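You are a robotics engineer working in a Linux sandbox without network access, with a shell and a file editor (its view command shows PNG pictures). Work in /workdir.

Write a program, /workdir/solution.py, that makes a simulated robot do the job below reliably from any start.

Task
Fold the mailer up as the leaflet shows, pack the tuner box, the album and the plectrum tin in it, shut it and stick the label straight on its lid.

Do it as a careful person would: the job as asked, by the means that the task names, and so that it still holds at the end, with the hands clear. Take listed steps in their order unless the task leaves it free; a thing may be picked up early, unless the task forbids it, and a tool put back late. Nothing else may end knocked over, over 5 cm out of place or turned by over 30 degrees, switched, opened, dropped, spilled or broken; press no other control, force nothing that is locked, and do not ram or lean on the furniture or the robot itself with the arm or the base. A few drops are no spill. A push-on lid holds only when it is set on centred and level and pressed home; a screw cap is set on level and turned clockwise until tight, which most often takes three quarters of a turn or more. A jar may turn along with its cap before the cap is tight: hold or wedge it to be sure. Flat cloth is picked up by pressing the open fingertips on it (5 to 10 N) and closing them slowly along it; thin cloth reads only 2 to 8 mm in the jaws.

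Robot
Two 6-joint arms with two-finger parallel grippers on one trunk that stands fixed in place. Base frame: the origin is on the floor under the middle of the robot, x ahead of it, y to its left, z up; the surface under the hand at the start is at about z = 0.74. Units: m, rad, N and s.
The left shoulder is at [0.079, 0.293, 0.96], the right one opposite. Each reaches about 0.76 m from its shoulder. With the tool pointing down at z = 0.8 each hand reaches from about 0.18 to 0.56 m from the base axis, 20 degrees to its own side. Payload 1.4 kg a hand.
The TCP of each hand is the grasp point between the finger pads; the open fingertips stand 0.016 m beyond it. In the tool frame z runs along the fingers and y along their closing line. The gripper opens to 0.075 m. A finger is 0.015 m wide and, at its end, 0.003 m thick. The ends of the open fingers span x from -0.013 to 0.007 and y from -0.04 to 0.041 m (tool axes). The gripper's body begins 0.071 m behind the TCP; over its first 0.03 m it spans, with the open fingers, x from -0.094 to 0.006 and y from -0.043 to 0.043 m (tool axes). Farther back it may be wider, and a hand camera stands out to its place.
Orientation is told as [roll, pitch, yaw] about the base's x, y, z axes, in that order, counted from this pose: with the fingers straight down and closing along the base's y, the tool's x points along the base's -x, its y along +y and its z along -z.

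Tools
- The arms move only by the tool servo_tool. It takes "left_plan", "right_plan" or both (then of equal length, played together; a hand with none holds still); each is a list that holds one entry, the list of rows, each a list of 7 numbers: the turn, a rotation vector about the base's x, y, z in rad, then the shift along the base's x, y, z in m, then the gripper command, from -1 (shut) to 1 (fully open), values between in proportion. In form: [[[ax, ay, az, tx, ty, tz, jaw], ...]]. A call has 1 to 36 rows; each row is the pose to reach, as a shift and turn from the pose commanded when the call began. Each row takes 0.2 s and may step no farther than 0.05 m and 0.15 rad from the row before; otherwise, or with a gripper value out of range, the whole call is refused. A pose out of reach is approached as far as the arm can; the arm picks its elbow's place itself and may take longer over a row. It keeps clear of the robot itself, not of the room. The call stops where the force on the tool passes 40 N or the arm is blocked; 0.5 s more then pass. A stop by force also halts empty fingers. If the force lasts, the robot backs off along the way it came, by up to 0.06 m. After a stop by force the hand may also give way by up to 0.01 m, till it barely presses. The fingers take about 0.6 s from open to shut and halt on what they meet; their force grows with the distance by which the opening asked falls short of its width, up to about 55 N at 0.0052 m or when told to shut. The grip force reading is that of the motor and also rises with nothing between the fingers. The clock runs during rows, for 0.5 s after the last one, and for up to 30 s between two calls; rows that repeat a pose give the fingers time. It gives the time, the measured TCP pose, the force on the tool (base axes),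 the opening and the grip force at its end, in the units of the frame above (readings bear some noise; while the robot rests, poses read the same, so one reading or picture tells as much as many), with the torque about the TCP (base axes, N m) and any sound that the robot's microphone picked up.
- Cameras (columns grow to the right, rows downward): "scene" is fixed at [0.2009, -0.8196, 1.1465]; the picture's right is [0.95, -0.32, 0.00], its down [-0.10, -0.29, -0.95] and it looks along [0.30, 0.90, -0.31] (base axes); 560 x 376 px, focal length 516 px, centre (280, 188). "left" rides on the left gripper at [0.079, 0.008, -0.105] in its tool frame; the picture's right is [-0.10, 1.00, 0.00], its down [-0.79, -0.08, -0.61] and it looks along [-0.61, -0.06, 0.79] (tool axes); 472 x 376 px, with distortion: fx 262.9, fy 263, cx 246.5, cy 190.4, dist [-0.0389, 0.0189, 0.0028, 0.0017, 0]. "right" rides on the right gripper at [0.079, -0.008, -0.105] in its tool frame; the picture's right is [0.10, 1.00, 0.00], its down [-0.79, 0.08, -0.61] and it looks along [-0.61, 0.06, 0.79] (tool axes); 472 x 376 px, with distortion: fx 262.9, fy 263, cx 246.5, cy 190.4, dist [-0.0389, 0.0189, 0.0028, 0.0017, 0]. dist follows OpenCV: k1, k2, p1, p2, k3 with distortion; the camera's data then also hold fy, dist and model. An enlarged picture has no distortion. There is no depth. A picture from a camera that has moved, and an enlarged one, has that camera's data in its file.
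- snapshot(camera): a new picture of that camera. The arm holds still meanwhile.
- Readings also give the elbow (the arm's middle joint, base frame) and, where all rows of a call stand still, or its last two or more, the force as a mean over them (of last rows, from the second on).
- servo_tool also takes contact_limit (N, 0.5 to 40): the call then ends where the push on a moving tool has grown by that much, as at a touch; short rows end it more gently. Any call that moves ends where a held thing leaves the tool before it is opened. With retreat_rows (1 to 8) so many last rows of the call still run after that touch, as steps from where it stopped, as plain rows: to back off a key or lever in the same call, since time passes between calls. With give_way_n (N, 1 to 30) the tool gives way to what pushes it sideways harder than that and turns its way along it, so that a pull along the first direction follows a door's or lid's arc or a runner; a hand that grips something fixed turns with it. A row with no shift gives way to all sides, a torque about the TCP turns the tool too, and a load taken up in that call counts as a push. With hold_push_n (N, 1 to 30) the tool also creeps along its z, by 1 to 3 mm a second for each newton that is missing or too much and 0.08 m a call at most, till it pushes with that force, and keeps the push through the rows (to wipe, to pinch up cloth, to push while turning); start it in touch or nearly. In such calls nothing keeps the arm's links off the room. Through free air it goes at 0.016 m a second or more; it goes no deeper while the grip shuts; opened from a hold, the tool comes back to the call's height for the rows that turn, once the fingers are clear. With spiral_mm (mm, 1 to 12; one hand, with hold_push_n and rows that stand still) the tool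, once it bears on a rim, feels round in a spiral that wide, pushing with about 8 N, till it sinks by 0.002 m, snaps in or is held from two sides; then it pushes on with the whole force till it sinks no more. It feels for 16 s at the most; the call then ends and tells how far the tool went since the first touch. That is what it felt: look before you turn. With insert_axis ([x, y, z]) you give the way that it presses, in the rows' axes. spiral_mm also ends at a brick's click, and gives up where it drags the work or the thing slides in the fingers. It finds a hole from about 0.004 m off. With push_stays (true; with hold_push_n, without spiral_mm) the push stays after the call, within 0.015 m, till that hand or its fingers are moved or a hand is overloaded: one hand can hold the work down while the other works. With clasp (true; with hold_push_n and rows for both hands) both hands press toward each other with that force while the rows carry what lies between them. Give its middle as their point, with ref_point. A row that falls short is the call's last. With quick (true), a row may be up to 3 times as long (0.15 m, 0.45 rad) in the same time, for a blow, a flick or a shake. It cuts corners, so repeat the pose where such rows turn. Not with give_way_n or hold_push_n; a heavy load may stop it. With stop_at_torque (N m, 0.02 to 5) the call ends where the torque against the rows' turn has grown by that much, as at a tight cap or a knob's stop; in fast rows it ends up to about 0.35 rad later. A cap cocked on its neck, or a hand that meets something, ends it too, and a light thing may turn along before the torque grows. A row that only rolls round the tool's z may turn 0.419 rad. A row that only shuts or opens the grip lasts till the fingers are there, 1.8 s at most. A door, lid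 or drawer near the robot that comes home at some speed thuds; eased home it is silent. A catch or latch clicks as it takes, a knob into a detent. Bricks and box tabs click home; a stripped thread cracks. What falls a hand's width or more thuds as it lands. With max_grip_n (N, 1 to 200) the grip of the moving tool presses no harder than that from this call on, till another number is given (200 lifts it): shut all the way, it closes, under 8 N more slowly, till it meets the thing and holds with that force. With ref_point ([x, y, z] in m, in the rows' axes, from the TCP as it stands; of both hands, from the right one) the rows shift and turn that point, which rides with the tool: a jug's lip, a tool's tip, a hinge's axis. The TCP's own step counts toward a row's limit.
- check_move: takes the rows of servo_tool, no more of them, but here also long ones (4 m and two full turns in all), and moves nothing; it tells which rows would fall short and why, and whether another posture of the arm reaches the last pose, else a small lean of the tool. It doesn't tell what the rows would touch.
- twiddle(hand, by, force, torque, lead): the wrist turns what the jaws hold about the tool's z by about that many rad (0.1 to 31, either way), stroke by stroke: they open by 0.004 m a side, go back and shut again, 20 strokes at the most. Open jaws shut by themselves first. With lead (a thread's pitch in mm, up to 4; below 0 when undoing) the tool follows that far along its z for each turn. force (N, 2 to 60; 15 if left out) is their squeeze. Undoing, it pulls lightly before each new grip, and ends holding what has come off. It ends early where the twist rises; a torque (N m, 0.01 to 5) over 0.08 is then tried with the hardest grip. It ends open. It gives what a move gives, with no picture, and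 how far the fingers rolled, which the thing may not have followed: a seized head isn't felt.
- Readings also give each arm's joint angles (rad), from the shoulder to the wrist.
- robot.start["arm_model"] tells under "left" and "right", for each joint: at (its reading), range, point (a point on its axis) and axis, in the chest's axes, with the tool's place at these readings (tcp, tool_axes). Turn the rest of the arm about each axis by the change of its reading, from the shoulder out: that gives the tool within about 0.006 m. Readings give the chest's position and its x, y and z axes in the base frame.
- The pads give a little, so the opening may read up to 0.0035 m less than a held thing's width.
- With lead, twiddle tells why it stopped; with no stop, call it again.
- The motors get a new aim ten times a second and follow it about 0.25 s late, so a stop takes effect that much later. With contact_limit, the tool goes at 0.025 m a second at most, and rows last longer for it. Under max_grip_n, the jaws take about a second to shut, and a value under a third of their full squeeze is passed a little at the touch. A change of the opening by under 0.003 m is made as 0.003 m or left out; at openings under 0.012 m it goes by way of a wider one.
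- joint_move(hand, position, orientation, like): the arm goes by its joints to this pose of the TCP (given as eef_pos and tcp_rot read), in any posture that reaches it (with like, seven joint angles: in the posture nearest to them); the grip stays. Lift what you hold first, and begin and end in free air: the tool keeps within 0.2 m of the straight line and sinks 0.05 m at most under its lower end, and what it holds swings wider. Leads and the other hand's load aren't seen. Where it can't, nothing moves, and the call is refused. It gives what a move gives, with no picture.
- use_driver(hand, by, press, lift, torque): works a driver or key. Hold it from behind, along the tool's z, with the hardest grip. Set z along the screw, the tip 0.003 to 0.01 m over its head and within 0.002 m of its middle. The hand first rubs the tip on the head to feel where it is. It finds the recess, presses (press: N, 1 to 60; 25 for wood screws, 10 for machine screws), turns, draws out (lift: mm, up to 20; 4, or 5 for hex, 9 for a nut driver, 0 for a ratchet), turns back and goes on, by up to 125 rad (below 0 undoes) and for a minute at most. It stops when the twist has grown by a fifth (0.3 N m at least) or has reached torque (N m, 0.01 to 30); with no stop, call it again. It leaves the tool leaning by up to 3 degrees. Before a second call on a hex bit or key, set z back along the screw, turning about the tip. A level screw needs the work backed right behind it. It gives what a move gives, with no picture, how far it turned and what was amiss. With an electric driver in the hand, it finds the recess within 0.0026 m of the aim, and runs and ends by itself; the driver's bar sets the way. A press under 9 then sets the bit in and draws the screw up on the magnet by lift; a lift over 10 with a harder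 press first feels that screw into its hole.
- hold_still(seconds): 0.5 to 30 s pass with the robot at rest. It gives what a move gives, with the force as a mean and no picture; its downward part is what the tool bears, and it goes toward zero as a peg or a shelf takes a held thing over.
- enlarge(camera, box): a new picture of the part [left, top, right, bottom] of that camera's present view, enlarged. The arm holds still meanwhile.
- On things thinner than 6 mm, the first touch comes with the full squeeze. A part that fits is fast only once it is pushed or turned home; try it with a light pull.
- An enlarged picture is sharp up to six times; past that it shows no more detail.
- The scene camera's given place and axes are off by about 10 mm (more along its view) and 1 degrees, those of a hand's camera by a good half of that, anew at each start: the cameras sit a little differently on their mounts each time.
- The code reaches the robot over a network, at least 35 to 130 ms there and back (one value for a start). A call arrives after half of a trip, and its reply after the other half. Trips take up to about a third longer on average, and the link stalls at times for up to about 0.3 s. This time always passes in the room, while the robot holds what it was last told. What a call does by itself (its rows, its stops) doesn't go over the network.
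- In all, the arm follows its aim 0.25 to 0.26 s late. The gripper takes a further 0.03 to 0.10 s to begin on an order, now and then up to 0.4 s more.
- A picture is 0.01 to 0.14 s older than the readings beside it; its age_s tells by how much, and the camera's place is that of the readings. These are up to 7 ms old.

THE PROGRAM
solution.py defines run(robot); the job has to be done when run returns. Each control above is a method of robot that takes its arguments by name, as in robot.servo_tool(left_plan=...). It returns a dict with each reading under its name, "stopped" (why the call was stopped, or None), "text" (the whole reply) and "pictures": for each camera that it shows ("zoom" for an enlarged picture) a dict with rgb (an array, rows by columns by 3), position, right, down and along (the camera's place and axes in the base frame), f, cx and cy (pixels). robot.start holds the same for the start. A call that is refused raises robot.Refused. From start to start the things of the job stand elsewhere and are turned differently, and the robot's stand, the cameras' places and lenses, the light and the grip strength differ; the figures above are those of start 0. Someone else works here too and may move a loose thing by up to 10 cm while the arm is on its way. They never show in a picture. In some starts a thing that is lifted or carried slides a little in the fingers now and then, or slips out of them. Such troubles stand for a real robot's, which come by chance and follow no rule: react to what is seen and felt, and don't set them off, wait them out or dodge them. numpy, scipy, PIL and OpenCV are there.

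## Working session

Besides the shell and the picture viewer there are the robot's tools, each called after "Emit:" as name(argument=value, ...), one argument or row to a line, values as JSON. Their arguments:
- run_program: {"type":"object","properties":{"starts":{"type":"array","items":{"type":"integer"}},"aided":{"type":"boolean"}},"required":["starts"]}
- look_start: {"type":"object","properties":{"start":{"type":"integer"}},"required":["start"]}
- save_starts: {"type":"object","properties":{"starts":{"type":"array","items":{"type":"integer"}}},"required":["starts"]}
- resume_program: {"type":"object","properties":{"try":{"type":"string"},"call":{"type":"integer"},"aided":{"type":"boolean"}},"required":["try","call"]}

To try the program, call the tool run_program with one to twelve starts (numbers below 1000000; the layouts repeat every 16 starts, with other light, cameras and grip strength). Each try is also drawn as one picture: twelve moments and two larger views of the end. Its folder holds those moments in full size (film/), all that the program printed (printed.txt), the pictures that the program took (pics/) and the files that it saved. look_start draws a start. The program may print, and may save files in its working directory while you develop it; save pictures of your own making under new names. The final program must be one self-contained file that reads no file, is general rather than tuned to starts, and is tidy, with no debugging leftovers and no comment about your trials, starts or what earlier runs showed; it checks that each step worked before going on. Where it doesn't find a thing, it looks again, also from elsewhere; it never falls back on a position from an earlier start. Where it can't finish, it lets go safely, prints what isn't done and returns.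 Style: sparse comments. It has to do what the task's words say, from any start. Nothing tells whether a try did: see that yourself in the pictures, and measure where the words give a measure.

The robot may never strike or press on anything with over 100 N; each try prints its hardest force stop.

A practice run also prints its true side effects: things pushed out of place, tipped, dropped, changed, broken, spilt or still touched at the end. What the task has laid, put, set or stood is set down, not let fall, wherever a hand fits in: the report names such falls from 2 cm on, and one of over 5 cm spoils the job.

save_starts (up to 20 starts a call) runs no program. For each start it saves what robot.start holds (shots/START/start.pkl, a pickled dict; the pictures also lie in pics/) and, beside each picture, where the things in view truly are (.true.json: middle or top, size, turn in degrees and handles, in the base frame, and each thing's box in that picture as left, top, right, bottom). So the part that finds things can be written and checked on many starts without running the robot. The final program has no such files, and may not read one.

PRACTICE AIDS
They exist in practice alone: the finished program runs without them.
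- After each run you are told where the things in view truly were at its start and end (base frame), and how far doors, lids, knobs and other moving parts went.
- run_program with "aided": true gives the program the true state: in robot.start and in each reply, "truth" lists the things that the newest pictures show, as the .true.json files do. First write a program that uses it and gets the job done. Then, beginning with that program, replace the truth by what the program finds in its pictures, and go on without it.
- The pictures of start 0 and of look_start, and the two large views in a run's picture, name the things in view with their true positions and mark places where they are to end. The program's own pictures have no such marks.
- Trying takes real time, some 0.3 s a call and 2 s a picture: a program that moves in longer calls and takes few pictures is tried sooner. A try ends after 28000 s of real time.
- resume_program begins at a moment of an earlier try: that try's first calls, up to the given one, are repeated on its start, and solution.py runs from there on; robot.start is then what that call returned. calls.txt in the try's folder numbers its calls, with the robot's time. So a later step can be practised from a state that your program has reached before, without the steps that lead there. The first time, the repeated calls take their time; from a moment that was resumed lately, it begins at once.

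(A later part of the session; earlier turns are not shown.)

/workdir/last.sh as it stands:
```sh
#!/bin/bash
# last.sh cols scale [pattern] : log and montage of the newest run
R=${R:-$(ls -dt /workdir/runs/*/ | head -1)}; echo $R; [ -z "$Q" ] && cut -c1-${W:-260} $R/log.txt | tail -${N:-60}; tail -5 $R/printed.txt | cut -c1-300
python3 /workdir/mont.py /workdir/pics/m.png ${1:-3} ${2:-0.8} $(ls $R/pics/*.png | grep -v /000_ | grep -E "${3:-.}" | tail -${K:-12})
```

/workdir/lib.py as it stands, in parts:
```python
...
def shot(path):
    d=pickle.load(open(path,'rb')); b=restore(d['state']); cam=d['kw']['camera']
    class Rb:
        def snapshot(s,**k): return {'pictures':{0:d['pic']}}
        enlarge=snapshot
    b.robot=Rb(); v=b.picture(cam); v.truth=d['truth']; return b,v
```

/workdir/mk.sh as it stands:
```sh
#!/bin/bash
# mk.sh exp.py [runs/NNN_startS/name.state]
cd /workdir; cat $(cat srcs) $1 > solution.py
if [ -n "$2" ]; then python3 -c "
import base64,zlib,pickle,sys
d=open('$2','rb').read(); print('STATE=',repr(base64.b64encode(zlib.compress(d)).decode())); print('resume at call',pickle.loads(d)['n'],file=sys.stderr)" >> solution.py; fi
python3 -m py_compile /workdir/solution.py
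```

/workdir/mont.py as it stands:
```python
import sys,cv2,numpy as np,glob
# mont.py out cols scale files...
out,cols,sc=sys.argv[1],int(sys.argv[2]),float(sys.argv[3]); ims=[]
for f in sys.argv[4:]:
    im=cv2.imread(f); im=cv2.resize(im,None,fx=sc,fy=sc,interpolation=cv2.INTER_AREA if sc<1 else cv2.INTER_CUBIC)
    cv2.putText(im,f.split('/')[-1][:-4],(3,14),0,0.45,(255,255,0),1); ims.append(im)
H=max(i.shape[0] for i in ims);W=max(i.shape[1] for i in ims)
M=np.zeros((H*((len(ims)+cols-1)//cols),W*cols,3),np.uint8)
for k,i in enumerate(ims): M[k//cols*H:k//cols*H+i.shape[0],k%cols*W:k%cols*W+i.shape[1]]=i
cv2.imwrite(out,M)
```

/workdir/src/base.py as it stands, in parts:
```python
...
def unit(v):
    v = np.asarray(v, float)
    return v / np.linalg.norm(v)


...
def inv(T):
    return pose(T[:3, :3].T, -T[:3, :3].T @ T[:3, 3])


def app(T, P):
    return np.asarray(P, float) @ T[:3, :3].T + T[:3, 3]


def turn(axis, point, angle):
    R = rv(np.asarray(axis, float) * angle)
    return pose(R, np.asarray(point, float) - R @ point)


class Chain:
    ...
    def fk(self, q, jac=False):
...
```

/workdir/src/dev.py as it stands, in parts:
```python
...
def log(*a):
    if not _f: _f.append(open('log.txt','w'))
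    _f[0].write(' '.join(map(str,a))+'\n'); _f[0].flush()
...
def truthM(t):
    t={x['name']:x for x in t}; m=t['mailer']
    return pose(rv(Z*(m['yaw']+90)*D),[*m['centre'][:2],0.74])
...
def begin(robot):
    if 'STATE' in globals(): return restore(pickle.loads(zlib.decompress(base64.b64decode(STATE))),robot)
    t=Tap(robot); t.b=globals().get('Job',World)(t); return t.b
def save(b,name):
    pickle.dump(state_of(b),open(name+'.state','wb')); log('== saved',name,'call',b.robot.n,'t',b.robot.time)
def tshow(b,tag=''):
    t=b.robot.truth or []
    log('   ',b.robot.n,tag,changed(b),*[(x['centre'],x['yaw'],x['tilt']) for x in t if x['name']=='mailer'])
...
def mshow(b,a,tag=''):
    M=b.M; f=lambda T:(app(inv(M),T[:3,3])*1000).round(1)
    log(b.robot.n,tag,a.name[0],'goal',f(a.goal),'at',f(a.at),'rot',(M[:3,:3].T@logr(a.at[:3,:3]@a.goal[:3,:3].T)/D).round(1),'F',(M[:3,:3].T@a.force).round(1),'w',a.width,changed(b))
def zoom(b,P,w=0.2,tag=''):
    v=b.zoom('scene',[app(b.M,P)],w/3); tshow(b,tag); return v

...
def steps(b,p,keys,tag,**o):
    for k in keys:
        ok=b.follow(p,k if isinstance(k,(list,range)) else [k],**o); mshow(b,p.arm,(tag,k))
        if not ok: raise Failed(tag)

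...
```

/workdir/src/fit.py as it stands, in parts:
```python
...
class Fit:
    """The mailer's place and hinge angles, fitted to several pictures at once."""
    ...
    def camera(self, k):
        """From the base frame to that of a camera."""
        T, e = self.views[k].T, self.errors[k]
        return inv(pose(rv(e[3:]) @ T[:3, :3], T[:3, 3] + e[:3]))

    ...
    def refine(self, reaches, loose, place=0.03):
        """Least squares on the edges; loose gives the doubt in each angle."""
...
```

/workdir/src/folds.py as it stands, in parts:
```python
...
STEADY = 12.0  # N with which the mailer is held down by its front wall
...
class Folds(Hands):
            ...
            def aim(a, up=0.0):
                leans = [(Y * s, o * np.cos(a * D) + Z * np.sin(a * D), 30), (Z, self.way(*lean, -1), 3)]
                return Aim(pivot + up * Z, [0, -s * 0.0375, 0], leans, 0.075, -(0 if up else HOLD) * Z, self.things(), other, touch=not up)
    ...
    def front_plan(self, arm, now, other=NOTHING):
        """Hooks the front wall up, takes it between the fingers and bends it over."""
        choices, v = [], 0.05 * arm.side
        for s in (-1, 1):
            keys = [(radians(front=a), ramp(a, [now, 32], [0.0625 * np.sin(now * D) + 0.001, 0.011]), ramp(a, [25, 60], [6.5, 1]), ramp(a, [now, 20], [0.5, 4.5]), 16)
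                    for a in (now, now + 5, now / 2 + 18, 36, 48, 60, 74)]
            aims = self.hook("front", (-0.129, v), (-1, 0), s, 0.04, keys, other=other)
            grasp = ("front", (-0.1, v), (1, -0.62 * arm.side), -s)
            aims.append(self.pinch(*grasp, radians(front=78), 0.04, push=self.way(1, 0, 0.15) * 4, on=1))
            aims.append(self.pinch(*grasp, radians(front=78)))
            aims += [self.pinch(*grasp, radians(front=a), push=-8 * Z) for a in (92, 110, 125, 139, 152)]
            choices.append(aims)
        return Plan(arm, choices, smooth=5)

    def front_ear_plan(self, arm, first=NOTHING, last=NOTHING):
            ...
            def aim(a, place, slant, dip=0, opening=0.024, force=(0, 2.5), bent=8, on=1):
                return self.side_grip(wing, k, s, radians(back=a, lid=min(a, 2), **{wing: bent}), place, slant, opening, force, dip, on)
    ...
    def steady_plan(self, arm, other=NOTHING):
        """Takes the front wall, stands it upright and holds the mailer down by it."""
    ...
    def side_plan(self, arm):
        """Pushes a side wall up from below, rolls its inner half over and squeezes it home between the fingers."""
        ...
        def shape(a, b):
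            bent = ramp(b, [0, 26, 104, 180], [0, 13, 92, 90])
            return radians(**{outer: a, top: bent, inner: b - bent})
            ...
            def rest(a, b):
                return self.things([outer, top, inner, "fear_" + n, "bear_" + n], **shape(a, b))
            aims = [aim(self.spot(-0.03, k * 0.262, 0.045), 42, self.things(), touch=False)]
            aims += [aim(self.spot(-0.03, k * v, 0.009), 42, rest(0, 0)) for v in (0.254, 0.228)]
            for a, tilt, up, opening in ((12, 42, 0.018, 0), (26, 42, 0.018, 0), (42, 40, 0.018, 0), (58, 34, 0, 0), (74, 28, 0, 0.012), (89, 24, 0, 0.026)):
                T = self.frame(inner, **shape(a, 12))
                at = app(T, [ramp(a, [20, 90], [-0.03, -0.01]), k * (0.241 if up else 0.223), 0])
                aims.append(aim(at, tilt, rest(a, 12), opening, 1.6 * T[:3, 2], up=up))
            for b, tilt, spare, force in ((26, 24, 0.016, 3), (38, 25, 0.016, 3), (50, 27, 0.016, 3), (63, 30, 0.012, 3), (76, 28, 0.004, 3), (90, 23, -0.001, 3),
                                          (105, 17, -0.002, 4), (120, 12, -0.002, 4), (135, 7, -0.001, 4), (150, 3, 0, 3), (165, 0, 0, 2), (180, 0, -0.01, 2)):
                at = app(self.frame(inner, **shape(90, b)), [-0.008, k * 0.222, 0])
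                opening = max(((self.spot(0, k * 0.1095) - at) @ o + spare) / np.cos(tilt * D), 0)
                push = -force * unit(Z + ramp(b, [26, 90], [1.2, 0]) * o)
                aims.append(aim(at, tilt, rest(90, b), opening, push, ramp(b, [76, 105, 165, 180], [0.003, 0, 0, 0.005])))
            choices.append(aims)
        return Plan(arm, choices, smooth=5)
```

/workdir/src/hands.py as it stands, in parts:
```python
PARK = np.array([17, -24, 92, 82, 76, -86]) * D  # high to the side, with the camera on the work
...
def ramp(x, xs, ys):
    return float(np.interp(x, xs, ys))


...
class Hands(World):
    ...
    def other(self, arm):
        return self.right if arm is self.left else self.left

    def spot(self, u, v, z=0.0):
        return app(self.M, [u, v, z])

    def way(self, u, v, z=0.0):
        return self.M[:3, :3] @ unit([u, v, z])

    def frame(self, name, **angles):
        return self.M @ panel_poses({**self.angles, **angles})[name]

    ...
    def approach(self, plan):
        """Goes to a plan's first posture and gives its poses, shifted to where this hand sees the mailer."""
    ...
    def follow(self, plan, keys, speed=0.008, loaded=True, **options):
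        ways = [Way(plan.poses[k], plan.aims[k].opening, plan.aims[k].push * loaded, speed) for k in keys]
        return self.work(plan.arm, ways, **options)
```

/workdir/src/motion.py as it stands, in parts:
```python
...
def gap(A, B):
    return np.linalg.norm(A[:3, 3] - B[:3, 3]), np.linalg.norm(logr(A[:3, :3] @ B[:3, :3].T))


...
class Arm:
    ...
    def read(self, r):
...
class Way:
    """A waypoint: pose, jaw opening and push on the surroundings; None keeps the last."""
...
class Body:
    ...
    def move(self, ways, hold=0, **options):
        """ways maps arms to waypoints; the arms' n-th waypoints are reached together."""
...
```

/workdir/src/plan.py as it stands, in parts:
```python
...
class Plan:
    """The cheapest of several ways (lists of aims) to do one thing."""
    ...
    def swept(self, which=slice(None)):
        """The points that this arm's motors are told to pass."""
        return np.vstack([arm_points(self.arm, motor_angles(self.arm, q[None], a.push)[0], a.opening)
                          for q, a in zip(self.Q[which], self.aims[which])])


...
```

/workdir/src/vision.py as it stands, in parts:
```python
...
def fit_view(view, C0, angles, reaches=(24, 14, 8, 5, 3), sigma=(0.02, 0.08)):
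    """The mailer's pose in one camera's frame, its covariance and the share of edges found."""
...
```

```bash
cd /workdir; cut -c1-230 runs/054_start3/log.txt | grep -v travel; cat runs/054_start3/calls.txt | sed -n 250,303p | cut -c1-100; ls start0/pics
```

```text
[4. 4. 4. 4. 4. 4. 3. 2. 2. 2. 2. 2. 3. 2. 2. 1. 1. 0. 0. 0. 0.] [0. 1. 0. 0.] 0
   sight right 0.61 [-4.2 -4.4  0.9]
256 steady r goal [-70.3 -44.7  36.9] at [-64.5 -44.4  35.4] rot [ 0.4 -0.3 -1.3] F [-1.4 -2.2  0.4] w 0.0022 {'fear_r': 86.7, 'front': 87.4, 'bear_r': 91.3, 'back': 86.0, 'fear_l': 85.9}
   sight left 0.49 [-1.2  7.8  1.6]
    262  {'front': 86.1, 'back': 80.5} ([0.385, 0.01, 0.762], -96.0, 18)
263 under l goal [-31.9 237.9   8.6] at [-30.4 239.3   6.9] rot [ 0.2 -0.1  0.5] F [-1.2  0.3  1.4] w 0.0 {'front': 87.2, 'back': 79.6}
    264  {} ([0.381, 0.009, 0.762], -96.0, 17)
265 down r goal [-70.3 -44.7  36.9] at [-74.2 -48.   34.2] rot [ 0.3  1.2 -1.4] F [0.8 0.6 4.6] w 0.0022 {'inner_l': 2.0, 'front': 90.8, 'top_l': 2.2, 'outer_l': 3.6}
266 ('side', 3) l goal [-27.7 235.4  25.1] at [-30.4 238.1  22.1] rot [0.6 0.7 0.7] F [ 2.6  3.1 -1.9] w 0.0 {'inner_l': 4.0, 'top_l': 4.5, 'outer_l': 8.3}
267 ('side', 4) l goal [-25.8 222.2  54.6] at [-29.7 224.6  53.2] rot [0.2 1.  0.6] F [ 1.5  2.9 -0.9] w 0.0 {'inner_l': 9.8, 'top_l': 10.7, 'outer_l': 16.7}
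268 ('side', 5) l goal [-21.4 199.4  82.8] at [-28.8 197.9  83.3] rot [-0.9  1.4  0.4] F [-0.1  2.1 -2.5] w 0.0 {'outer_l': 34.4, 'bear_l': 89.9}
    269  {} ([0.371, 0.002, 0.742], -97.0, 0)
270 ('side', 6) l goal [-21.1 171.4 102.9] at [-25.8 169.4 102.6] rot [-0.9  1.   0.3] F [-1.   1.  -2.2] w 0.0 {'inner_l': 8.3, 'top_l': 9.1, 'outer_l': 52.5, 'fear_l': 87.9, 'wing_l': -1.2}
271 ('side', 7) l goal [-16.5 146.8 111.1] at [-20.1 144.3 110.3] rot [-1.   0.7 -0. ] F [-1.1  1.3 -1.1] w 0.0122 {'inner_l': 6.3, 'top_l': 6.9, 'outer_l': 70.2}
272 ('side', 8) l goal [-12.2 123.6 110.9] at [-15.9 120.9 111. ] rot [-1.1  0.6 -0. ] F [-0.2  1.6 -1. ] w 0.0263 {'outer_l': 85.4, 'fear_l': 89.4}
    273  {'top_l': 6.0} ([0.371, 0.002, 0.742], -97.0, 0)
274 ('side', 9) l goal [-10.  117.4 103.7] at [-14.4 113.6 100. ] rot [-0.8  1.1 -0.3] F [-0.2  2.6  1.8] w 0.0403 {'inner_l': 8.1, 'top_l': 9.5, 'outer_l': 90.4}
275 ('side', 10) l goal [-10.  112.7  96.1] at [-14.  111.3  91.6] rot [-0.3  1.2  0.2] F [0.5 2.3 4.4] w 0.0511 {'inner_l': 13.1, 'top_l': 15.6}
276 ('side', 11) l goal [-10.1 108.7  86.1] at [-14.3 104.7  84.4] rot [-1.   1.3  0. ] F [-0.7  1.8  4.2] w 0.0608 {'top_l': 28.8, 'bear_l': 91.6}
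    277  {} ([0.371, 0.002, 0.741], -97.0, 0)
278 ('side', 12) l goal [-10.2 103.5  74.5] at [-15.1  97.2  74.4] rot [-1.9  1.  -0.2] F [0.  1.  3.8] w 0.067 {'top_l': 43.3, 'bear_l': 92.9}
279 ('side', 13) l goal [-10.1  97.1  66.1] at [-15.2  92.7  62.9] rot [-1.5  1.  -0.2] F [-1.6  1.2  3.5] w 0.0616 {'top_l': 63.1, 'outer_l': 88.8}
280 ('side', 14) l goal [-10.   92.1  58. ] at [-15.2  88.2  57.7] rot [-1.6  1.4 -0.3] F [-1.9  1.7  4.6] w 0.0558 {'top_l': 70.4, 'inner_l': 17.2, 'bear_l': 96.5}
    281  {} ([0.371, 0.002, 0.741], -97.0, 0)
282 ('side', 15) l goal [-10.   90.6  48.7] at [-15.2  88.5  47.4] rot [-1.2  1.4  0.1] F [-2.2  0.8  4.6] w 0.0529 {'top_l': 61.2, 'inner_l': 48.6, 'outer_l': 90.4}
283 ('side', 16) l goal [-10.   92.6  40.6] at [-14.8  90.6  38.5] rot [-1.1  1.   0.3] F [-1.3  0.5  4.4] w 0.0461 {'inner_l': 67.8, 'bear_l': 92.6}
284 ('side', 17) l goal [-9.9 96.4 33.6] at [-13.8  92.3  30.9] rot [-1.5  1.1  0.5] F [-2.2 -0.3  4.2] w 0.0403 {'inner_l': 82.0, 'outer_l': 88.2, 'bear_l': 89.2, 'back': 81.1}
    285  {} ([0.371, 0.002, 0.741], -97.0, 0)
286 ('side', 18) l goal [ -9.9 101.3  28. ] at [-13.6  92.8  26.9] rot [-2.2  1.  -0.2] F [-2.7 -0.2  2.7] w 0.0317 {'inner_l': 91.4}
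  !! call 287 stopped: stopped in row 2 (left hand): the held thing left the tool; the commanded pose is now the measured one
288 ('side', 19) l goal [ -9.9 106.5  24. ] at [-13.3  97.8  23.9] rot [-2.   0.9 -0.8] F [-1.7 -1.1  2.6] w 0.0194 {'inner_l': 105.7, 'outer_l': 89.3, 'back': 82.3}
289 ('side', 20) l goal [ -9.9 112.3  22.3] at [-13.1 102.8  22.4] rot [-1.   0.8 -0.9] F [-0.6 -3.9  9.8] w 0.0083 {'inner_l': 116.4, 'outer_l': 90.2, 'top_l': 63.4}
    290  {} ([0.37, 0.002, 0.742], -97.0, 0)
291 crimp l goal [ -9.9 112.3  22.3] at [-13.1 102.8  22.4] rot [-1.   0.8 -0.9] F [-2.2 -4.7 10.2] w 0.0083 {}
292 open l goal [ -9.9 112.3  22.3] at [-13.4 108.2  19.5] rot [-0.8  0.7 -0.7] F [ 0.1 -1.9  1.3] w 0.0302 {'inner_l': 112.0, 'top_l': 60.9}
  look 301 3 share 0.70 moved [-9. -2.] -2.1 err [1.6 0.7] 0.1 outer_l 91/51.2(0.2) top_l 90/35.5(0.0) inner_l 90/65.4(0.0)
== saved side1 call 301 t 634.0
[5. 5. 5. 5. 5. 4. 3. 2. 2. 1. 2. 2. 2. 2. 1. 1. 0. 0. 0. 0. 0.] [0. 1. 0. 0.] 2
   sight left 0.62 [-1.6  0.8  0.3]
308 steady l goal [-68.2  40.6  36.3] at [-68.8  41.   34.4] rot [ 0.  -0.2  0.4] F [-2.3  0.3  0.6] w 0.0022 {'front': 88.9, 'fear_l': 86.4, 'inner_l': 65.3, 'outer_l': 50.9, 'top_l': 35.5, 'bear_l': 87.8}
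   sight right 0.45 [-10.5  -5.1   4.4]
    314  {'front': 87.4, 'back': 80.9} ([0.373, -0.004, 0.759], -98.0, 16)
315 under r goal [ -39.7 -236.7   11.4] at [ -44.4 -237.8    9.6] rot [ 0.1  0.8 -0.1] F [ 2.  -0.8 -2.1] w 0.0 {}
    316  {} ([0.368, -0.003, 0.76], -98.0, 16)
317 down l goal [-68.2  40.6  36.3] at [-73.3  43.1  35.1] rot [0.1 0.9 0.4] F [ 1.6  0.8 11. ] w 0.0022 {'inner_r': 2.2, 'front': 90.6, 'fear_l': 87.7, 'top_r': 2.5, 'outer_r': 4.3}
318 ('side', 3) r goal [ -38.8 -234.    27.6] at [ -43.  -235.4   26.6] rot [ 0.2  0.8 -0.1] F [ 0.1 -3.3 -2.3] w 0.0 {'inner_r': 4.8, 'top_r': 5.4, 'outer_r': 8.6}
319 ('side', 4) r goal [ -36.6 -220.7   57. ] at [ -43.1 -222.4   57.1] rot [0.3 1.5 0.1] F [ 3.1 -2.5 -1.5] w 0.0 {'inner_r': 9.4, 'top_r': 10.3, 'outer_r': 18.4}
320 ('side', 5) r goal [ -31.8 -198.    85.3] at [ -39.2 -197.    87.3] rot [1.2 1.7 0.2] F [-0.9 -2.2 -2. ] w 0.0 {'outer_r': 36.1}
    321  {} ([0.361, 0.004, 0.741], -97.0, 0)
322 ('side', 6) r goal [ -28.8 -170.2  105.7] at [ -35.1 -169.9  106.2] rot [1.3 1.  0.5] F [ 0.2 -0.8 -1.4] w 0.0 {'inner_r': 7.7, 'top_r': 8.4, 'outer_r': 53.7, 'fear_r': 87.7}
323 ('side', 7) r goal [ -24.3 -145.6  113.9] at [ -31.3 -143.8  114.2] rot [1.3 1.4 0.5] F [-0.6 -0.8 -1.1] w 0.0122 {'inner_r': 6.5, 'top_r': 7.1, 'outer_r': 71.2}
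324 ('side', 8) r goal [ -19.9 -122.4  113.7] at [ -25.6 -120.1  111.3] rot [1.6 1.5 0.3] F [-1.8 -2.1  1.4] w 0.0259 {'inner_r': 5.3, 'top_r': 5.9, 'outer_r': 87.2, 'fear_r': 89.5}
    325  {} ([0.361, 0.004, 0.741], -97.0, 0)
326 ('side', 9) r goal [ -17.7 -116.2  106.5] at [ -22.5 -115.2  103.3] rot [1.1 1.4 0. ] F [-0.3 -2.6  4.1] w 0.04 {'inner_r': 8.1, 'top_r': 9.3, 'outer_r': 90.4}
327 ('side', 10) r goal [ -17.7 -111.6   98.9] at [ -21.8 -111.6   96.2] rot [ 0.9  1.3 -0.1] F [ 0.5 -2.1  3.8] w 0.0511 {'inner_r': 13.1, 'top_r': 15.3}
328 ('side', 11) r goal [ -17.8 -107.6   88.9] at [ -22.2 -104.7   88.5] rot [1.5 1.2 0.2] F [-0.1 -0.9  4.1] w 0.0608 {'top_r': 28.2}
    329  {} ([0.361, 0.004, 0.741], -97.0, 0)
330 ('side', 12) r goal [ -17.9 -102.3   77.4] at [-22.3 -98.   77.9] rot [1.8 1.1 0.2] F [ 0.2 -0.3  3.8] w 0.067 {'top_r': 41.8, 'bear_r': 92.5}
331 ('side', 13) r goal [-17.8 -95.9  69. ] at [-22.7 -92.1  67.9] rot [1.8 1.2 0.4] F [-0.8 -1.1  3.2] w 0.0612 {'top_r': 57.3, 'bear_r': 94.5}
332 ('side', 14) r goal [-17.9 -90.9  60.8] at [-22.5 -88.7  60.3] rot [1.6 1.1 0.5] F [-1.4 -0.5  3.7] w 0.0554 {'top_r': 71.6, 'bear_r': 96.5}
    333  {'top_r': 73.0, 'outer_r': 89.2, 'bear_r': 95.6} ([0.361, 0.004, 0.741], -97.0, 0)
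334 ('side', 15) r goal [-17.9 -89.4  51.5] at [-22.6 -88.5  49.8] rot [1.5 1.3 0.1] F [-2.  -0.7  4.6] w 0.0526 {'top_r': 68.5, 'inner_r': 37.4, 'outer_r': 90.4, 'bear_r': 97.8}
335 ('side', 16) r goal [-17.8 -91.4  43.4] at [-22.1 -91.   40.2] rot [ 0.9  1.3 -0.4] F [-2.1 -1.8  3.7] w 0.0461 {'top_r': 73.6, 'inner_r': 52.6, 'bear_r': 94.0}
336 ('side', 17) r goal [-17.7 -95.2  36.4] at [-21.8 -92.6  32.9] rot [ 1.4  1.4 -0.1] F [-1.  -0.2  2.5] w 0.0403 {'inner_r': 63.1, 'outer_r': 88.6, 'top_r': 76.8, 'bear_r': 90.2}
    337  {} ([0.361, 0.004, 0.741], -97.0, 0)
338 ('side', 18) r goal [ -17.7 -100.1   30.7] at [-21.8 -94.8  28.8] rot [ 1.9  1.1 -0.3] F [-1.3 -0.9  2.7] w 0.0313 {'inner_r': 72.3, 'top_r': 78.3, 'bear_r': 89.3}
339 ('side', 19) r goal [ -17.7 -105.4   26.8] at [ -21.8 -100.1   26. ] rot [ 1.7  1.1 -0.6] F [-1.1 -0.7  3.4] w 0.0198 {'inner_r': 86.6, 'top_r': 79.5}
340 ('side', 20) r goal [ -17.7 -111.1   25.1] at [ -21.  -105.4   25.9] rot [ 1.4  0.7 -0.4] F [0.6 5.3 7. ] w 0.0086 {'inner_r': 111.1, 'outer_r': 90.0, 'top_r': 69.0}
    341  {} ([0.361, 0.004, 0.742], -97.0, 0)
342 crimp r goal [ -17.7 -111.1   25.1] at [ -21.  -105.5   26. ] rot [ 1.4  0.7 -0.3] F [0.7 5.1 7.4] w 0.0086 {}
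343 open r goal [ -17.7 -111.1   25.1] at [ -20.8 -108.2   23.7] rot [1.2 0.6 0.2] F [-0.8  2.   0. ] w 0.0306 {'inner_r': 101.4, 'top_r': 67.5}
  look 352 3 share 0.61 moved [-6.  4.] -1.0 err [1.1 1. ] 0.0 top_l 90/35.3(0.0) inner_l 90/65.2(0.0) top_r 90/43.0(0.4) inner_r 90/61.1(0.4)
== saved side-1 call 352 t 713.6
250 566.1 s servo_tool
251 567.0 s servo_tool
252 567.8 s servo_tool
253 567.9 s snapshot
254 570.8 s servo_tool
255 572.2 s servo_tool
256 573.1 s servo_tool
257 578.9 s servo_tool
258 579.7 s servo_tool
259 580.5 s servo_tool
260 580.6 s snapshot
261 582.3 s servo_tool
262 583.9 s servo_tool
263 585.7 s servo_tool
264 585.9 s enlarge
265 588.7 s servo_tool
266 590.1 s servo_tool
267 592.1 s servo_tool
268 594.4 s servo_tool
269 594.5 s enlarge
270 596.5 s servo_tool
271 598.3 s servo_tool
272 600.0 s servo_tool
273 600.0 s enlarge
274 601.1 s servo_tool
275 602.1 s servo_tool
276 603.3 s servo_tool
277 603.4 s enlarge
278 604.7 s servo_tool
279 606.0 s servo_tool
280 607.0 s servo_tool
281 607.1 s enlarge
282 608.1 s servo_tool
283 609.1 s servo_tool
284 610.1 s servo_tool
285 610.3 s enlarge
286 611.3 s servo_tool
287 612.9 s servo_tool
288 613.9 s servo_tool
289 614.9 s servo_tool
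290 615.1 s enlarge
291 616.9 s servo_tool
292 617.9 s servo_tool
293 619.1 s servo_tool
294 620.1 s servo_tool
295 622.0 s servo_tool
296 623.0 s servo_tool
297 628.7 s servo_tool
298 634.0 s servo_tool
299 634.1 s enlarge
300 634.2 s enlarge
301 634.4 s enlarge
302 647.1 s servo_tool
303 647.9 s servo_tool
000_left.json
000_left.png
000_right.json
000_right.png
000_scene.json
000_scene.png
```

```bash
cd /workdir; python3 - <<'E'
s=open('src/folds.py').read()
s=s.replace("bent = ramp(b, [0, 26, 104, 180], [0, 13, 92, 90])","bent = ramp(b, [0, 26, 113, 135, 180], [0, 13, 100, 92, 90])")
old=s[s.index("            for b, tilt, spare, force in ((26"):s.index("            choices.append(aims)\n        return Plan(arm, choices, smooth=5)\n",s.index("for b, tilt, spare, force in ((26"))]
new='''            for b, r, tilt, spare, force in ((26, 41, 24, 0.016, 3), (38, 36, 25, 0.016, 3), (50, 31, 27, 0.016, 4), (63, 27, 30, 0.012, 5), (76, 24, 28, 0.006, 6),
                                             (90, 23, 23, 0.003, 7), (103, 23, 19, 0.002, 7), (115, 23, 16, 0.002, 7), (119, 33, 14, 0.001, 6), (124, 44, 11, 0, 4),
                                             (137, 44, 7, -0.001, 4), (150, 46, 3, 0, 3), (165, 50, 0, 0, 2), (180, 52, 0, -0.01, 2)):
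                at = app(self.frame(inner, **shape(90, b)), [-0.008, k * (0.178 + r / 1000), 0])
                opening = max(((self.spot(0, k * 0.1095) - at) @ o + spare) / np.cos(tilt * D), 0)
                push = -force * unit(Z + ramp(b, [26, 90], [1.2, 0]) * o)
                aims.append(aim(at, tilt, rest(90, b), opening, push, ramp(b, [76, 105, 165, 180], [0.003, 0, 0, 0.005])))
'''
s=s.replace(old,new); open('src/folds.py','w').write(s)
E
cat > exp/e38.py <<'E'
def run(robot):
    b=begin(robot); L,R=b.left,b.right; self=b; arm=L
    holder = self.other(arm)
    plan = self.side_plan(arm)
    steady = self.steady_plan(holder, plan.swept()); log(np.round(plan.costs), np.round(steady.costs), steady.choice)
    self.approach(steady)
    self.follow(steady, (1, 2))
    self.move({holder: Way()}, hold=3)
    self.follow(steady, [3], loaded=False); mshow(self, holder, 'steady')
    self.angles['front'] = 90 * D
    self.approach(plan)
    down = holder.goal
    self.follow(plan, [1])
    self.move({holder: Way(turn(self.way(0, 1), self.spot(0.0665, 0), 9 * D) @ down, speed=0.004)}); tshow(self)
    self.follow(plan, [2], 0.005); mshow(self, arm, 'under')
    self.move({holder: [Way(down, speed=0.004), Way(push=-STEADY * Z)]}); mshow(self, holder, 'down')
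    steps(self, plan, [[3,4,5,6,7,8]]+list(range(9,17)), 'side', speed=0.005); zoom(self, (0, 0.1, 0.04), 0.3)
    steps(self, plan, range(17,22), 'side', speed=0.005); zoom(self, (0, 0.1, 0.04), 0.3); save(b,'rolled')
    steps(self, plan, [22], 'side', speed=0.005, max_grip_n=7)
    self.move({arm: Way()}, hold=8); mshow(self, arm, 'crimp'); zoom(self, (0, 0.1, 0.04), 0.3); b.zoom('right',[b.spot(0,0.1,0.02)],0.06)
    save(b,'light')
    for g in (12,20):
        self.move({arm: Way()}, hold=5,max_grip_n=g); mshow(self, arm, g)
E
./mk.sh exp/e38.py runs/053_start3/stood.state
```

```text
resume at call 249
```

Emit:
resume_program(
  try="053_start3",
  call=249,
  aided=true,
)

```text
start 3: the program ran to its end; ended at 623 s after 38 calls; force stops 0; side effects: ml box front is still touched; ml box left front ear is still touched; picture: runs/055_start3/film.png
truly, at the start (base frame, m): mailer middle [0.364, -0.008, 0.741], turned -90.0 degrees; tuner box middle [0.432, 0.293, 0.749], turned 22.0 degrees; mailer inside top [0.368, -0.008, 0.743], turned -90.0 degrees; album middle [0.573, 0.24, 0.748], turned 86.0 degrees; plectrum tin middle [0.256, 0.31, 0.748], turned -111.0 degrees; label middle [0.484, -0.266, 0.815], turned -97.0 degrees; mailer front wall middle [0.266, -0.007, 0.741], turned to 0.0 degrees (shut 90.0, open 0.0); mailer right front ear middle [0.266, -0.142, 0.741], turned to -0.0 degrees (shut 90.0, open 0.0); mailer left inner wall middle [0.365, 0.201, 0.741], turned to 0.0 degrees (shut 90.0, open 0.0); mailer right outer wall middle [0.362, -0.148, 0.741], turned to 0.0 degrees (shut 90.0, open 0.0); mailer left wall top middle [0.365, 0.167, 0.741], turned to 0.0 degrees (shut 90.0, open 0.0); mailer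 right wall top middle [0.362, -0.183, 0.741], turned to 0.0 degrees (shut 90.0, open 0.0); mailer left outer wall middle [0.365, 0.132, 0.741], turned to 0.0 degrees (shut 90.0, open 0.0); mailer left front ear middle [0.268, 0.128, 0.741], turned to -0.0 degrees (shut 90.0, open 0.0); mailer right inner wall middle [0.362, -0.217, 0.741], turned to 0.0 degrees (shut 90.0, open 0.0); mailer back wall middle [0.462, -0.009, 0.741], turned to -0.0 degrees (shut 90.0, open 0.0)
truly, at the end (base frame, m): mailer middle [0.374, 0.007, 0.742], turned -98.0 degrees; tuner box middle [0.432, 0.293, 0.749], turned 22.0 degrees; album middle [0.573, 0.24, 0.748], turned 86.0 degrees; plectrum tin middle [0.256, 0.31, 0.748], turned -111.0 degrees; label middle [0.484, -0.266, 0.815], turned -97.0 degrees; mailer left front ear middle [0.352, 0.117, 0.772], turned to 87.5 degrees (shut 90.0, open 0.0); mailer left outer wall middle [0.393, 0.145, 0.742], turned to 0.3 degrees (shut 90.0, open 0.0); mailer right front ear middle [0.323, -0.094, 0.772], turned to 86.6 degrees (shut 90.0, open 0.0); mailer front wall middle [0.308, 0.016, 0.773], turned to 89.7 degrees (shut 90.0, open 0.0); mailer left back ear middle [0.429, 0.105, 0.776], turned to 89.8 degrees (shut 90.0, open 0.0); mailer left wall top middle [0.397, 0.18, 0.742], turned to 0.8 degrees (shut 90.0, open 0.0); mailer left inner wall middle [0.402, 0.214, 0.743], turned to 0.9 degrees (shut 90.0, open 0.0); mailer right outer wall middle [0.354, -0.132, 0.742], turned to 0.1 degrees (shut 90.0, open 0.0); mailer right back ear middle [0.4, -0.102, 0.776], turned to 91.1 degrees (shut 90.0, open 0.0); mailer back wall middle [0.444, -0.003, 0.773], turned to 81.8 degrees (shut 90.0, open 0.0); mailer left lid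 wing middle [0.474, 0.115, 0.87], turned to -1.2 degrees (shut 90.0, open 0.0)
truly, parts that move: mailer front wall turns from 90 (shut) to 0 (open) degrees: 0 at the start, 0 to 90.4 on the way, 89.7 at the end; mailer right front ear turns from 90 (shut) to 0 (open) degrees: -0 at the start, -0 to 86.7 on the way, 86.6 at the end; mailer left inner wall turns from 90 (shut) to 0 (open) degrees: 0 at the start, 0 to 2.1 on the way, 0.9 at the end; mailer right outer wall turns from 90 (shut) to 0 (open) degrees: 0 at the start, -0.1 to 0.1 on the way, 0.1 at the end; mailer left wall top turns from 90 (shut) to 0 (open) degrees: 0 at the start, 0 to 2.3 on the way, 0.8 at the end; mailer right wall top turns from 90 (shut) to 0 (open) degrees: 0 at the start, 0 to 0.2 on the way, 0.2 at the end; mailer left outer wall turns from 90 (shut) to 0 (open) degrees: 0 at the start, 0 to 3.4 on the way, 0.3 at the end; mailer left front ear turns from 90 (shut) to 0 (open) degrees: -0 at the start, -0 to 87.5 on the way, 87.5 at the end
```

```bash
cd /workdir; N=90 W=230 K=6 ./last.sh 2 1.0 zoom | grep -v travel
```

```text
/workdir/runs/055_start3/
[4. 4. 4. 4. 4. 4. 3. 2. 2. 2. 2. 2. 3. 2. 2. 1. 1. 1. 1. 0. 0. 0. 0.] [0. 1. 0. 0.] 0
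   sight right 0.62 [-4.1 -4.4  0.6]
256 steady r goal [-70.2 -44.7  36.6] at [-66.6 -44.4  35.1] rot [ 0.3 -0.1 -0.8] F [-1.4 -1.5 -0.1] w 0.0022 {'fear_r': 86.6, 'front': 88.3, 'bear_r': 91.2, 'back': 85.2, 'fear_l': 85.9}
   sight left 0.45 [-8.1 15.1  4.6]
    262  {'outer_l': 1.0, 'back': 83.2} ([0.38, 0.011, 0.755], -95.0, 10)
263 under l goal [-39.5 244.6  11.7] at [-41.  245.1   8.5] rot [0.1 0.6 0.3] F [0.4 0.2 1.6] w 0.0 {}
264 down r goal [-70.2 -44.7  36.6] at [-73.7 -47.   33.9] rot [ 0.5  0.8 -1.3] F [1.  0.6 4.3] w 0.0022 {'front': 90.4, 'inner_l': 2.1, 'top_l': 2.3, 'outer_l': 3.4, 'back': 82.1}
266 ('side', [3, 4, 5, 6, 7, 8]) l goal [-19.7 130.3 114. ] at [-21.3 125.7 115.2] rot [-1.2  0.2  0.1] F [-0.   0.2 -1.5] w 0.0266 {'wing_l': -1.2, 'bear_l': 89.9, 'outer_l': 0.3, 'top_l': 0.8}
267 ('side', 9) l goal [-17.5 124.8 104.4] at [-25.3 120.6  99.2] rot [-1.   1.6 -0.2] F [-0.9  0.5  1.3] w 0.0389 {}
268 ('side', 10) l goal [-17.5 121.9  94. ] at [-25.4 117.5  88.5] rot [-0.7  1.9 -0.2] F [0.5 1.2 1.5] w 0.0461 {'inner_l': 1.0}
269 ('side', 11) l goal [-17.6 120.4  83.4] at [-31.  115.4  75.4] rot [-0.4  2.9 -0.7] F [-0.7  0.1  1. ] w 0.049 {}
270 ('side', 12) l goal [-17.7 117.7  74.2] at [-37.6 116.8  60.6] rot [ 0.5  4.2 -0.8] F [ 0.  -1.5  0.7] w 0.049 {}
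271 ('side', 13) l goal [-17.6 114.4  68.9] at [-35.3 120.2  52.7] rot [1.6 4.  0.2] F [0.2 0.7 0.7] w 0.0414 {}
272 ('side', 14) l goal [-17.5 111.3  64.6] at [-40.9 124.7  44.3] rot [3.2 5.3 0.9] F [-1.8  1.   2. ] w 0.0367 {'fear_l': 70.2}
273 ('side', 15) l goal [-17.5 109.5  59.9] at [-42.6 123.8  39.2] rot [3.4 5.7 0.6] F [-2.3  0.9  1.1] w 0.0338 {'fear_l': 62.4}
274 ('side', 16) l goal [-17.5 110.   55.4] at [-42.2 122.7  36.6] rot [2.7 5.1 0.5] F [-1.5  0.4  0.6] w 0.0338 {'fear_l': 64.6}
    275  {} ([0.372, 0.006, 0.742], -97.0, 0)
276 ('side', 17) l goal [-17.6 105.4  49. ] at [-42.  120.4  31. ] rot [3.  5.2 0.6] F [-1.5  1.2 -0.2] w 0.04 {'fear_l': 69.0}
277 ('side', 18) l goal [-17.5 101.1  41. ] at [-38.2 113.7  27.2] rot [2.2 4.5 0.6] F [-2.8  1.7  0.7] w 0.0468 {}
278 ('side', 19) l goal [-17.5 103.6  35.6] at [-32.6 111.9  23.6] rot [1.5 3.3 0.4] F [-1.6  0.8  0.9] w 0.0389 {}
279 ('side', 20) l goal [-17.5 107.5  29.2] at [-30.7 114.4  20.2] rot [1.2 2.7 0.4] F [-2.1  1.3  0.7] w 0.0328 {}
280 ('side', 21) l goal [-17.5 112.5  21.3] at [-26.8 118.6  14.4] rot [0.8 2.2 0.4] F [-2.2  2.4  1.1] w 0.0227 {}
    281  {} ([0.372, 0.006, 0.742], -97.0, 0)
== saved rolled call 281 t 615.2
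282 ('side', 22) l goal [-17.5 119.   17.4] at [-23.  117.6  12.5] rot [-0.1  1.2 -0.2] F [-0.7 -2.4  3.4] w 0.0108 {'fear_l': 74.5}
283 crimp l goal [-17.5 119.   17.4] at [-21.6 114.   12.2] rot [-1.   0.9 -0.3] F [-1.3 -3.5  3.6] w 0.0061 {'fear_l': 80.5}
    284  {} ([0.373, 0.006, 0.742], -97.0, 0)
== saved light call 285 t 618.7
286 12 l goal [-17.5 119.   17.4] at [-20.1 109.2  12.7] rot [-2.1  0.5 -0.4] F [-1.1 -3.3  5.8] w 0.0029 {'fear_l': 87.5}
287 20 l goal [-17.5 119.   17.4] at [-20.  109.3  12.7] rot [-2.1  0.5 -0.4] F [-1.6 -4.3  5.7] w 0.0029 {}
```

View /workdir/pics/m.png

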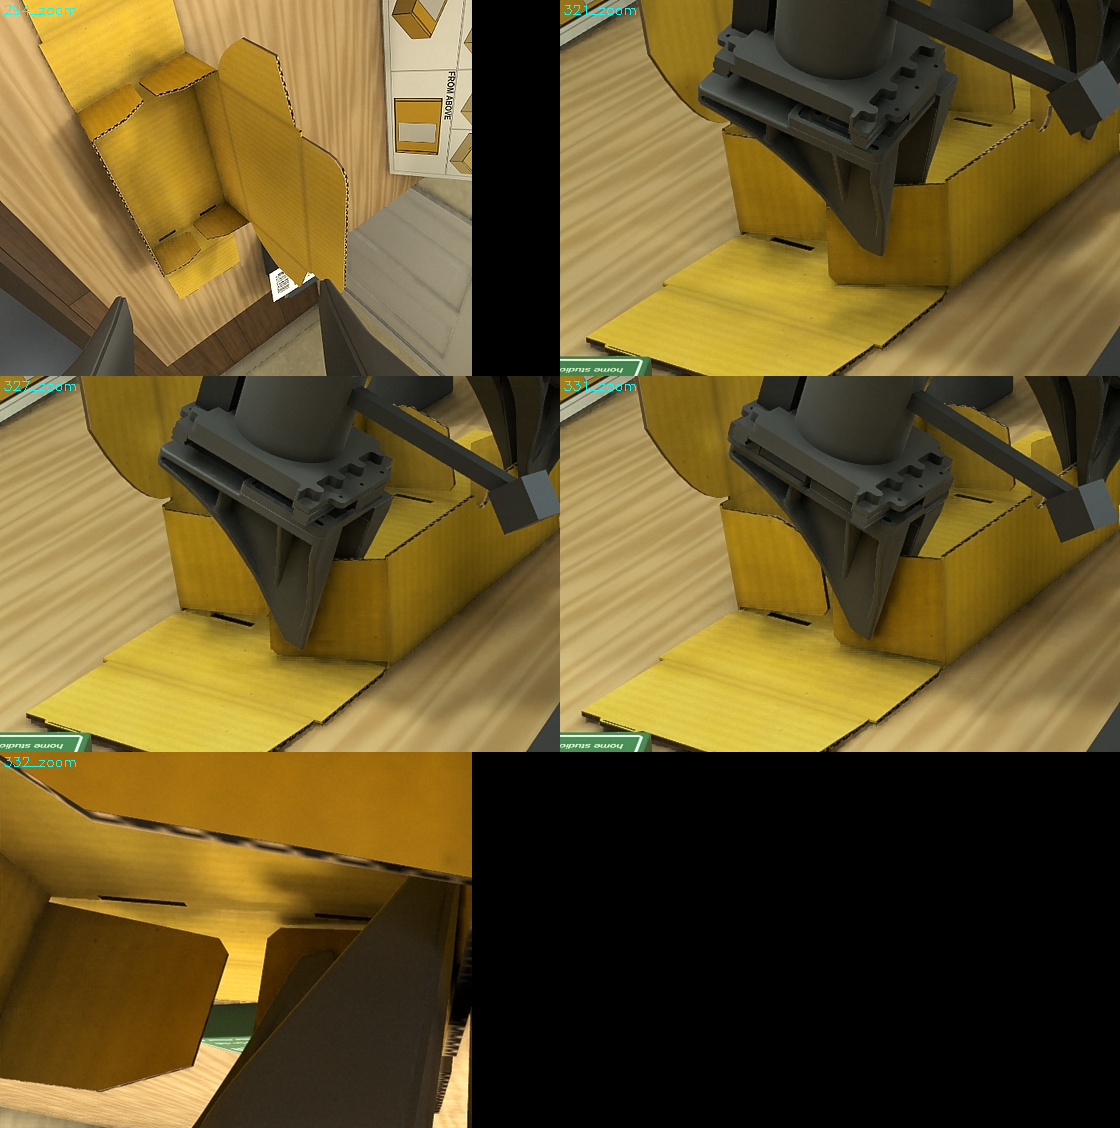

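```bash
cd /workdir; cat > t1.py <<'E'
from lib import *
import sys
for run in ('053_start3','054_start3','055_start3'):
  for f in sorted(glob.glob(f'runs/{run}/shot*.pkl')):
    d=pickle.load(open(f,'rb'))
    if 'box' in d['kw'] or d['kw']['camera']=='scene': continue
    b,v=shot(f); arm=v.arm
    if gap(arm.at,arm.chain.fk(PARK))[0]<0.03: continue
    near=app(inv(b.M),arm.at[:3,3])*[1,1,0]
    t=time.time(); C,cov,share=fit_view(v,inv(v.T)@b.M,b.angles,(10,6,3)); e0=app(v.T@C,near)-app(b.M,near); t1=time.time()
    F=Fit([v],b.M,b.angles); F.refine((12,8,5,3,3),{},0.015); e1=app(v.T@F.camera(0)@F.M,near)-app(b.M,near); t2=time.time()
    tr=''
    if v.truth and any(x['name']=='mailer' for x in v.truth): tr=(app(b.G@truthM(v.truth),near)-app(b.M,near))*1000
    print(f[-8:-4],arm.name,'old %.2f'%share,e0*1000,'new %.2f'%F.share,e1*1000,'true',tr,'%.2f %.2f'%(t1-t,t2-t1))
E
python3 t1.py
```

```text
0040 right old 0.86 [-3.23  1.37  1.43] new 0.79 [-3.25  2.    0.98] true [-2.58  0.91  0.  ] 0.02 0.02
0067 right old 0.51 [-5.78  9.61 -3.58] new 0.76 [-5.18  5.1   0.65] true [-3.58  0.92  0.  ] 0.03 0.02
0091 right old 0.81 [-6.91  4.34  6.74] new 0.62 [-11.74  -1.26   3.3 ] true [-5.57  0.94  0.  ] 0.02 0.02
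0096 right old 0.83 [ 1.06 -1.22  0.25] new 0.80 [ 0.97 -1.71  1.5 ] true [ 0.4  -1.56  0.  ] 0.02 0.02
0123 left old 0.81 [-3.34  3.7   1.99] new 0.84 [-1.58  3.09 -0.42] true [0.63 0.42 0.21] 0.02 0.02
0146 left old 0.74 [ 3.43  0.1  -2.87] new 0.69 [ 4.86  0.59 -0.22] true [ 4.11 -4.82  0.21] 0.02 0.02
0156 left old 0.23 [-0.19 -3.64 10.59] new 0.25 [-3.42 -7.99  0.96] true [ -5.63 -11.71   0.21] 0.03 0.02
0169 left old 0.68 [-3.22 -1.51  0.73] new 0.78 [-3.24 -1.65  2.21] true [-0.9  -0.12  0.21] 0.02 0.02
0175 right old 0.78 [-5.53 -0.17  2.02] new 0.85 [-5.52 -0.22  1.18] true [-3.95  0.53  0.21] 0.02 0.02
0185 right old 0.56 [-10.58  -1.52  -0.61] new 0.58 [-11.66  -0.6    2.12] true [-12.65  -0.87   0.21] 0.03 0.02
0186 left old 0.71 [-1.06 -1.66  0.56] new 0.75 [-2.57 -3.64  0.61] true [ 0.08 -4.01  0.21] 0.03 0.02
0197 left old 0.68 [-2.31 -1.51 -4.93] new 0.79 [-2.27 -0.35 -3.82] true [-1.21 -1.91  0.21] 0.02 0.02
0217 right old 0.67 [-0.56 -1.15  0.02] new 0.76 [-0.72 -1.46 -0.59] true [-3.54 -0.83  0.21] 0.02 0.02
0239 left old 0.61 [1.29 3.6  3.18] new 0.76 [ 0.23  3.14 -1.59] true [-0.56 -2.2   0.21] 0.03 0.03
0253 right old 0.61 [-4.24 -4.37  0.88] new 0.67 [-3.45 -3.36 -0.14] true [-1.79 -0.63  0.21] 0.02 0.02
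0260 left old 0.49 [-1.22  7.76  1.55] new 0.76 [ 1.89  7.93 -2.6 ] true [7.05 4.1  0.21] 0.03 0.02
0305 left old 0.62 [-1.56  0.8   0.3 ] new 0.66 [-1.63  0.88  0.62] true [-1.52 -0.67  0.21] 0.02 0.02
0312 right old 0.45 [-10.46  -5.12   4.36] new 0.66 [-8.79 -3.48 -0.67] true [-8.38 -3.45  0.21] 0.03 0.03
0253 right old 0.62 [-4.08 -4.36  0.64] new 0.70 [-3.31 -3.56 -0.27] true [-1.79 -0.63  0.21] 0.02 0.02
0260 left old 0.45 [-8.12 15.15  4.64] new 0.82 [-1.73 11.12 -2.82] true [6.09 7.11 0.21] 0.03 0.03
```

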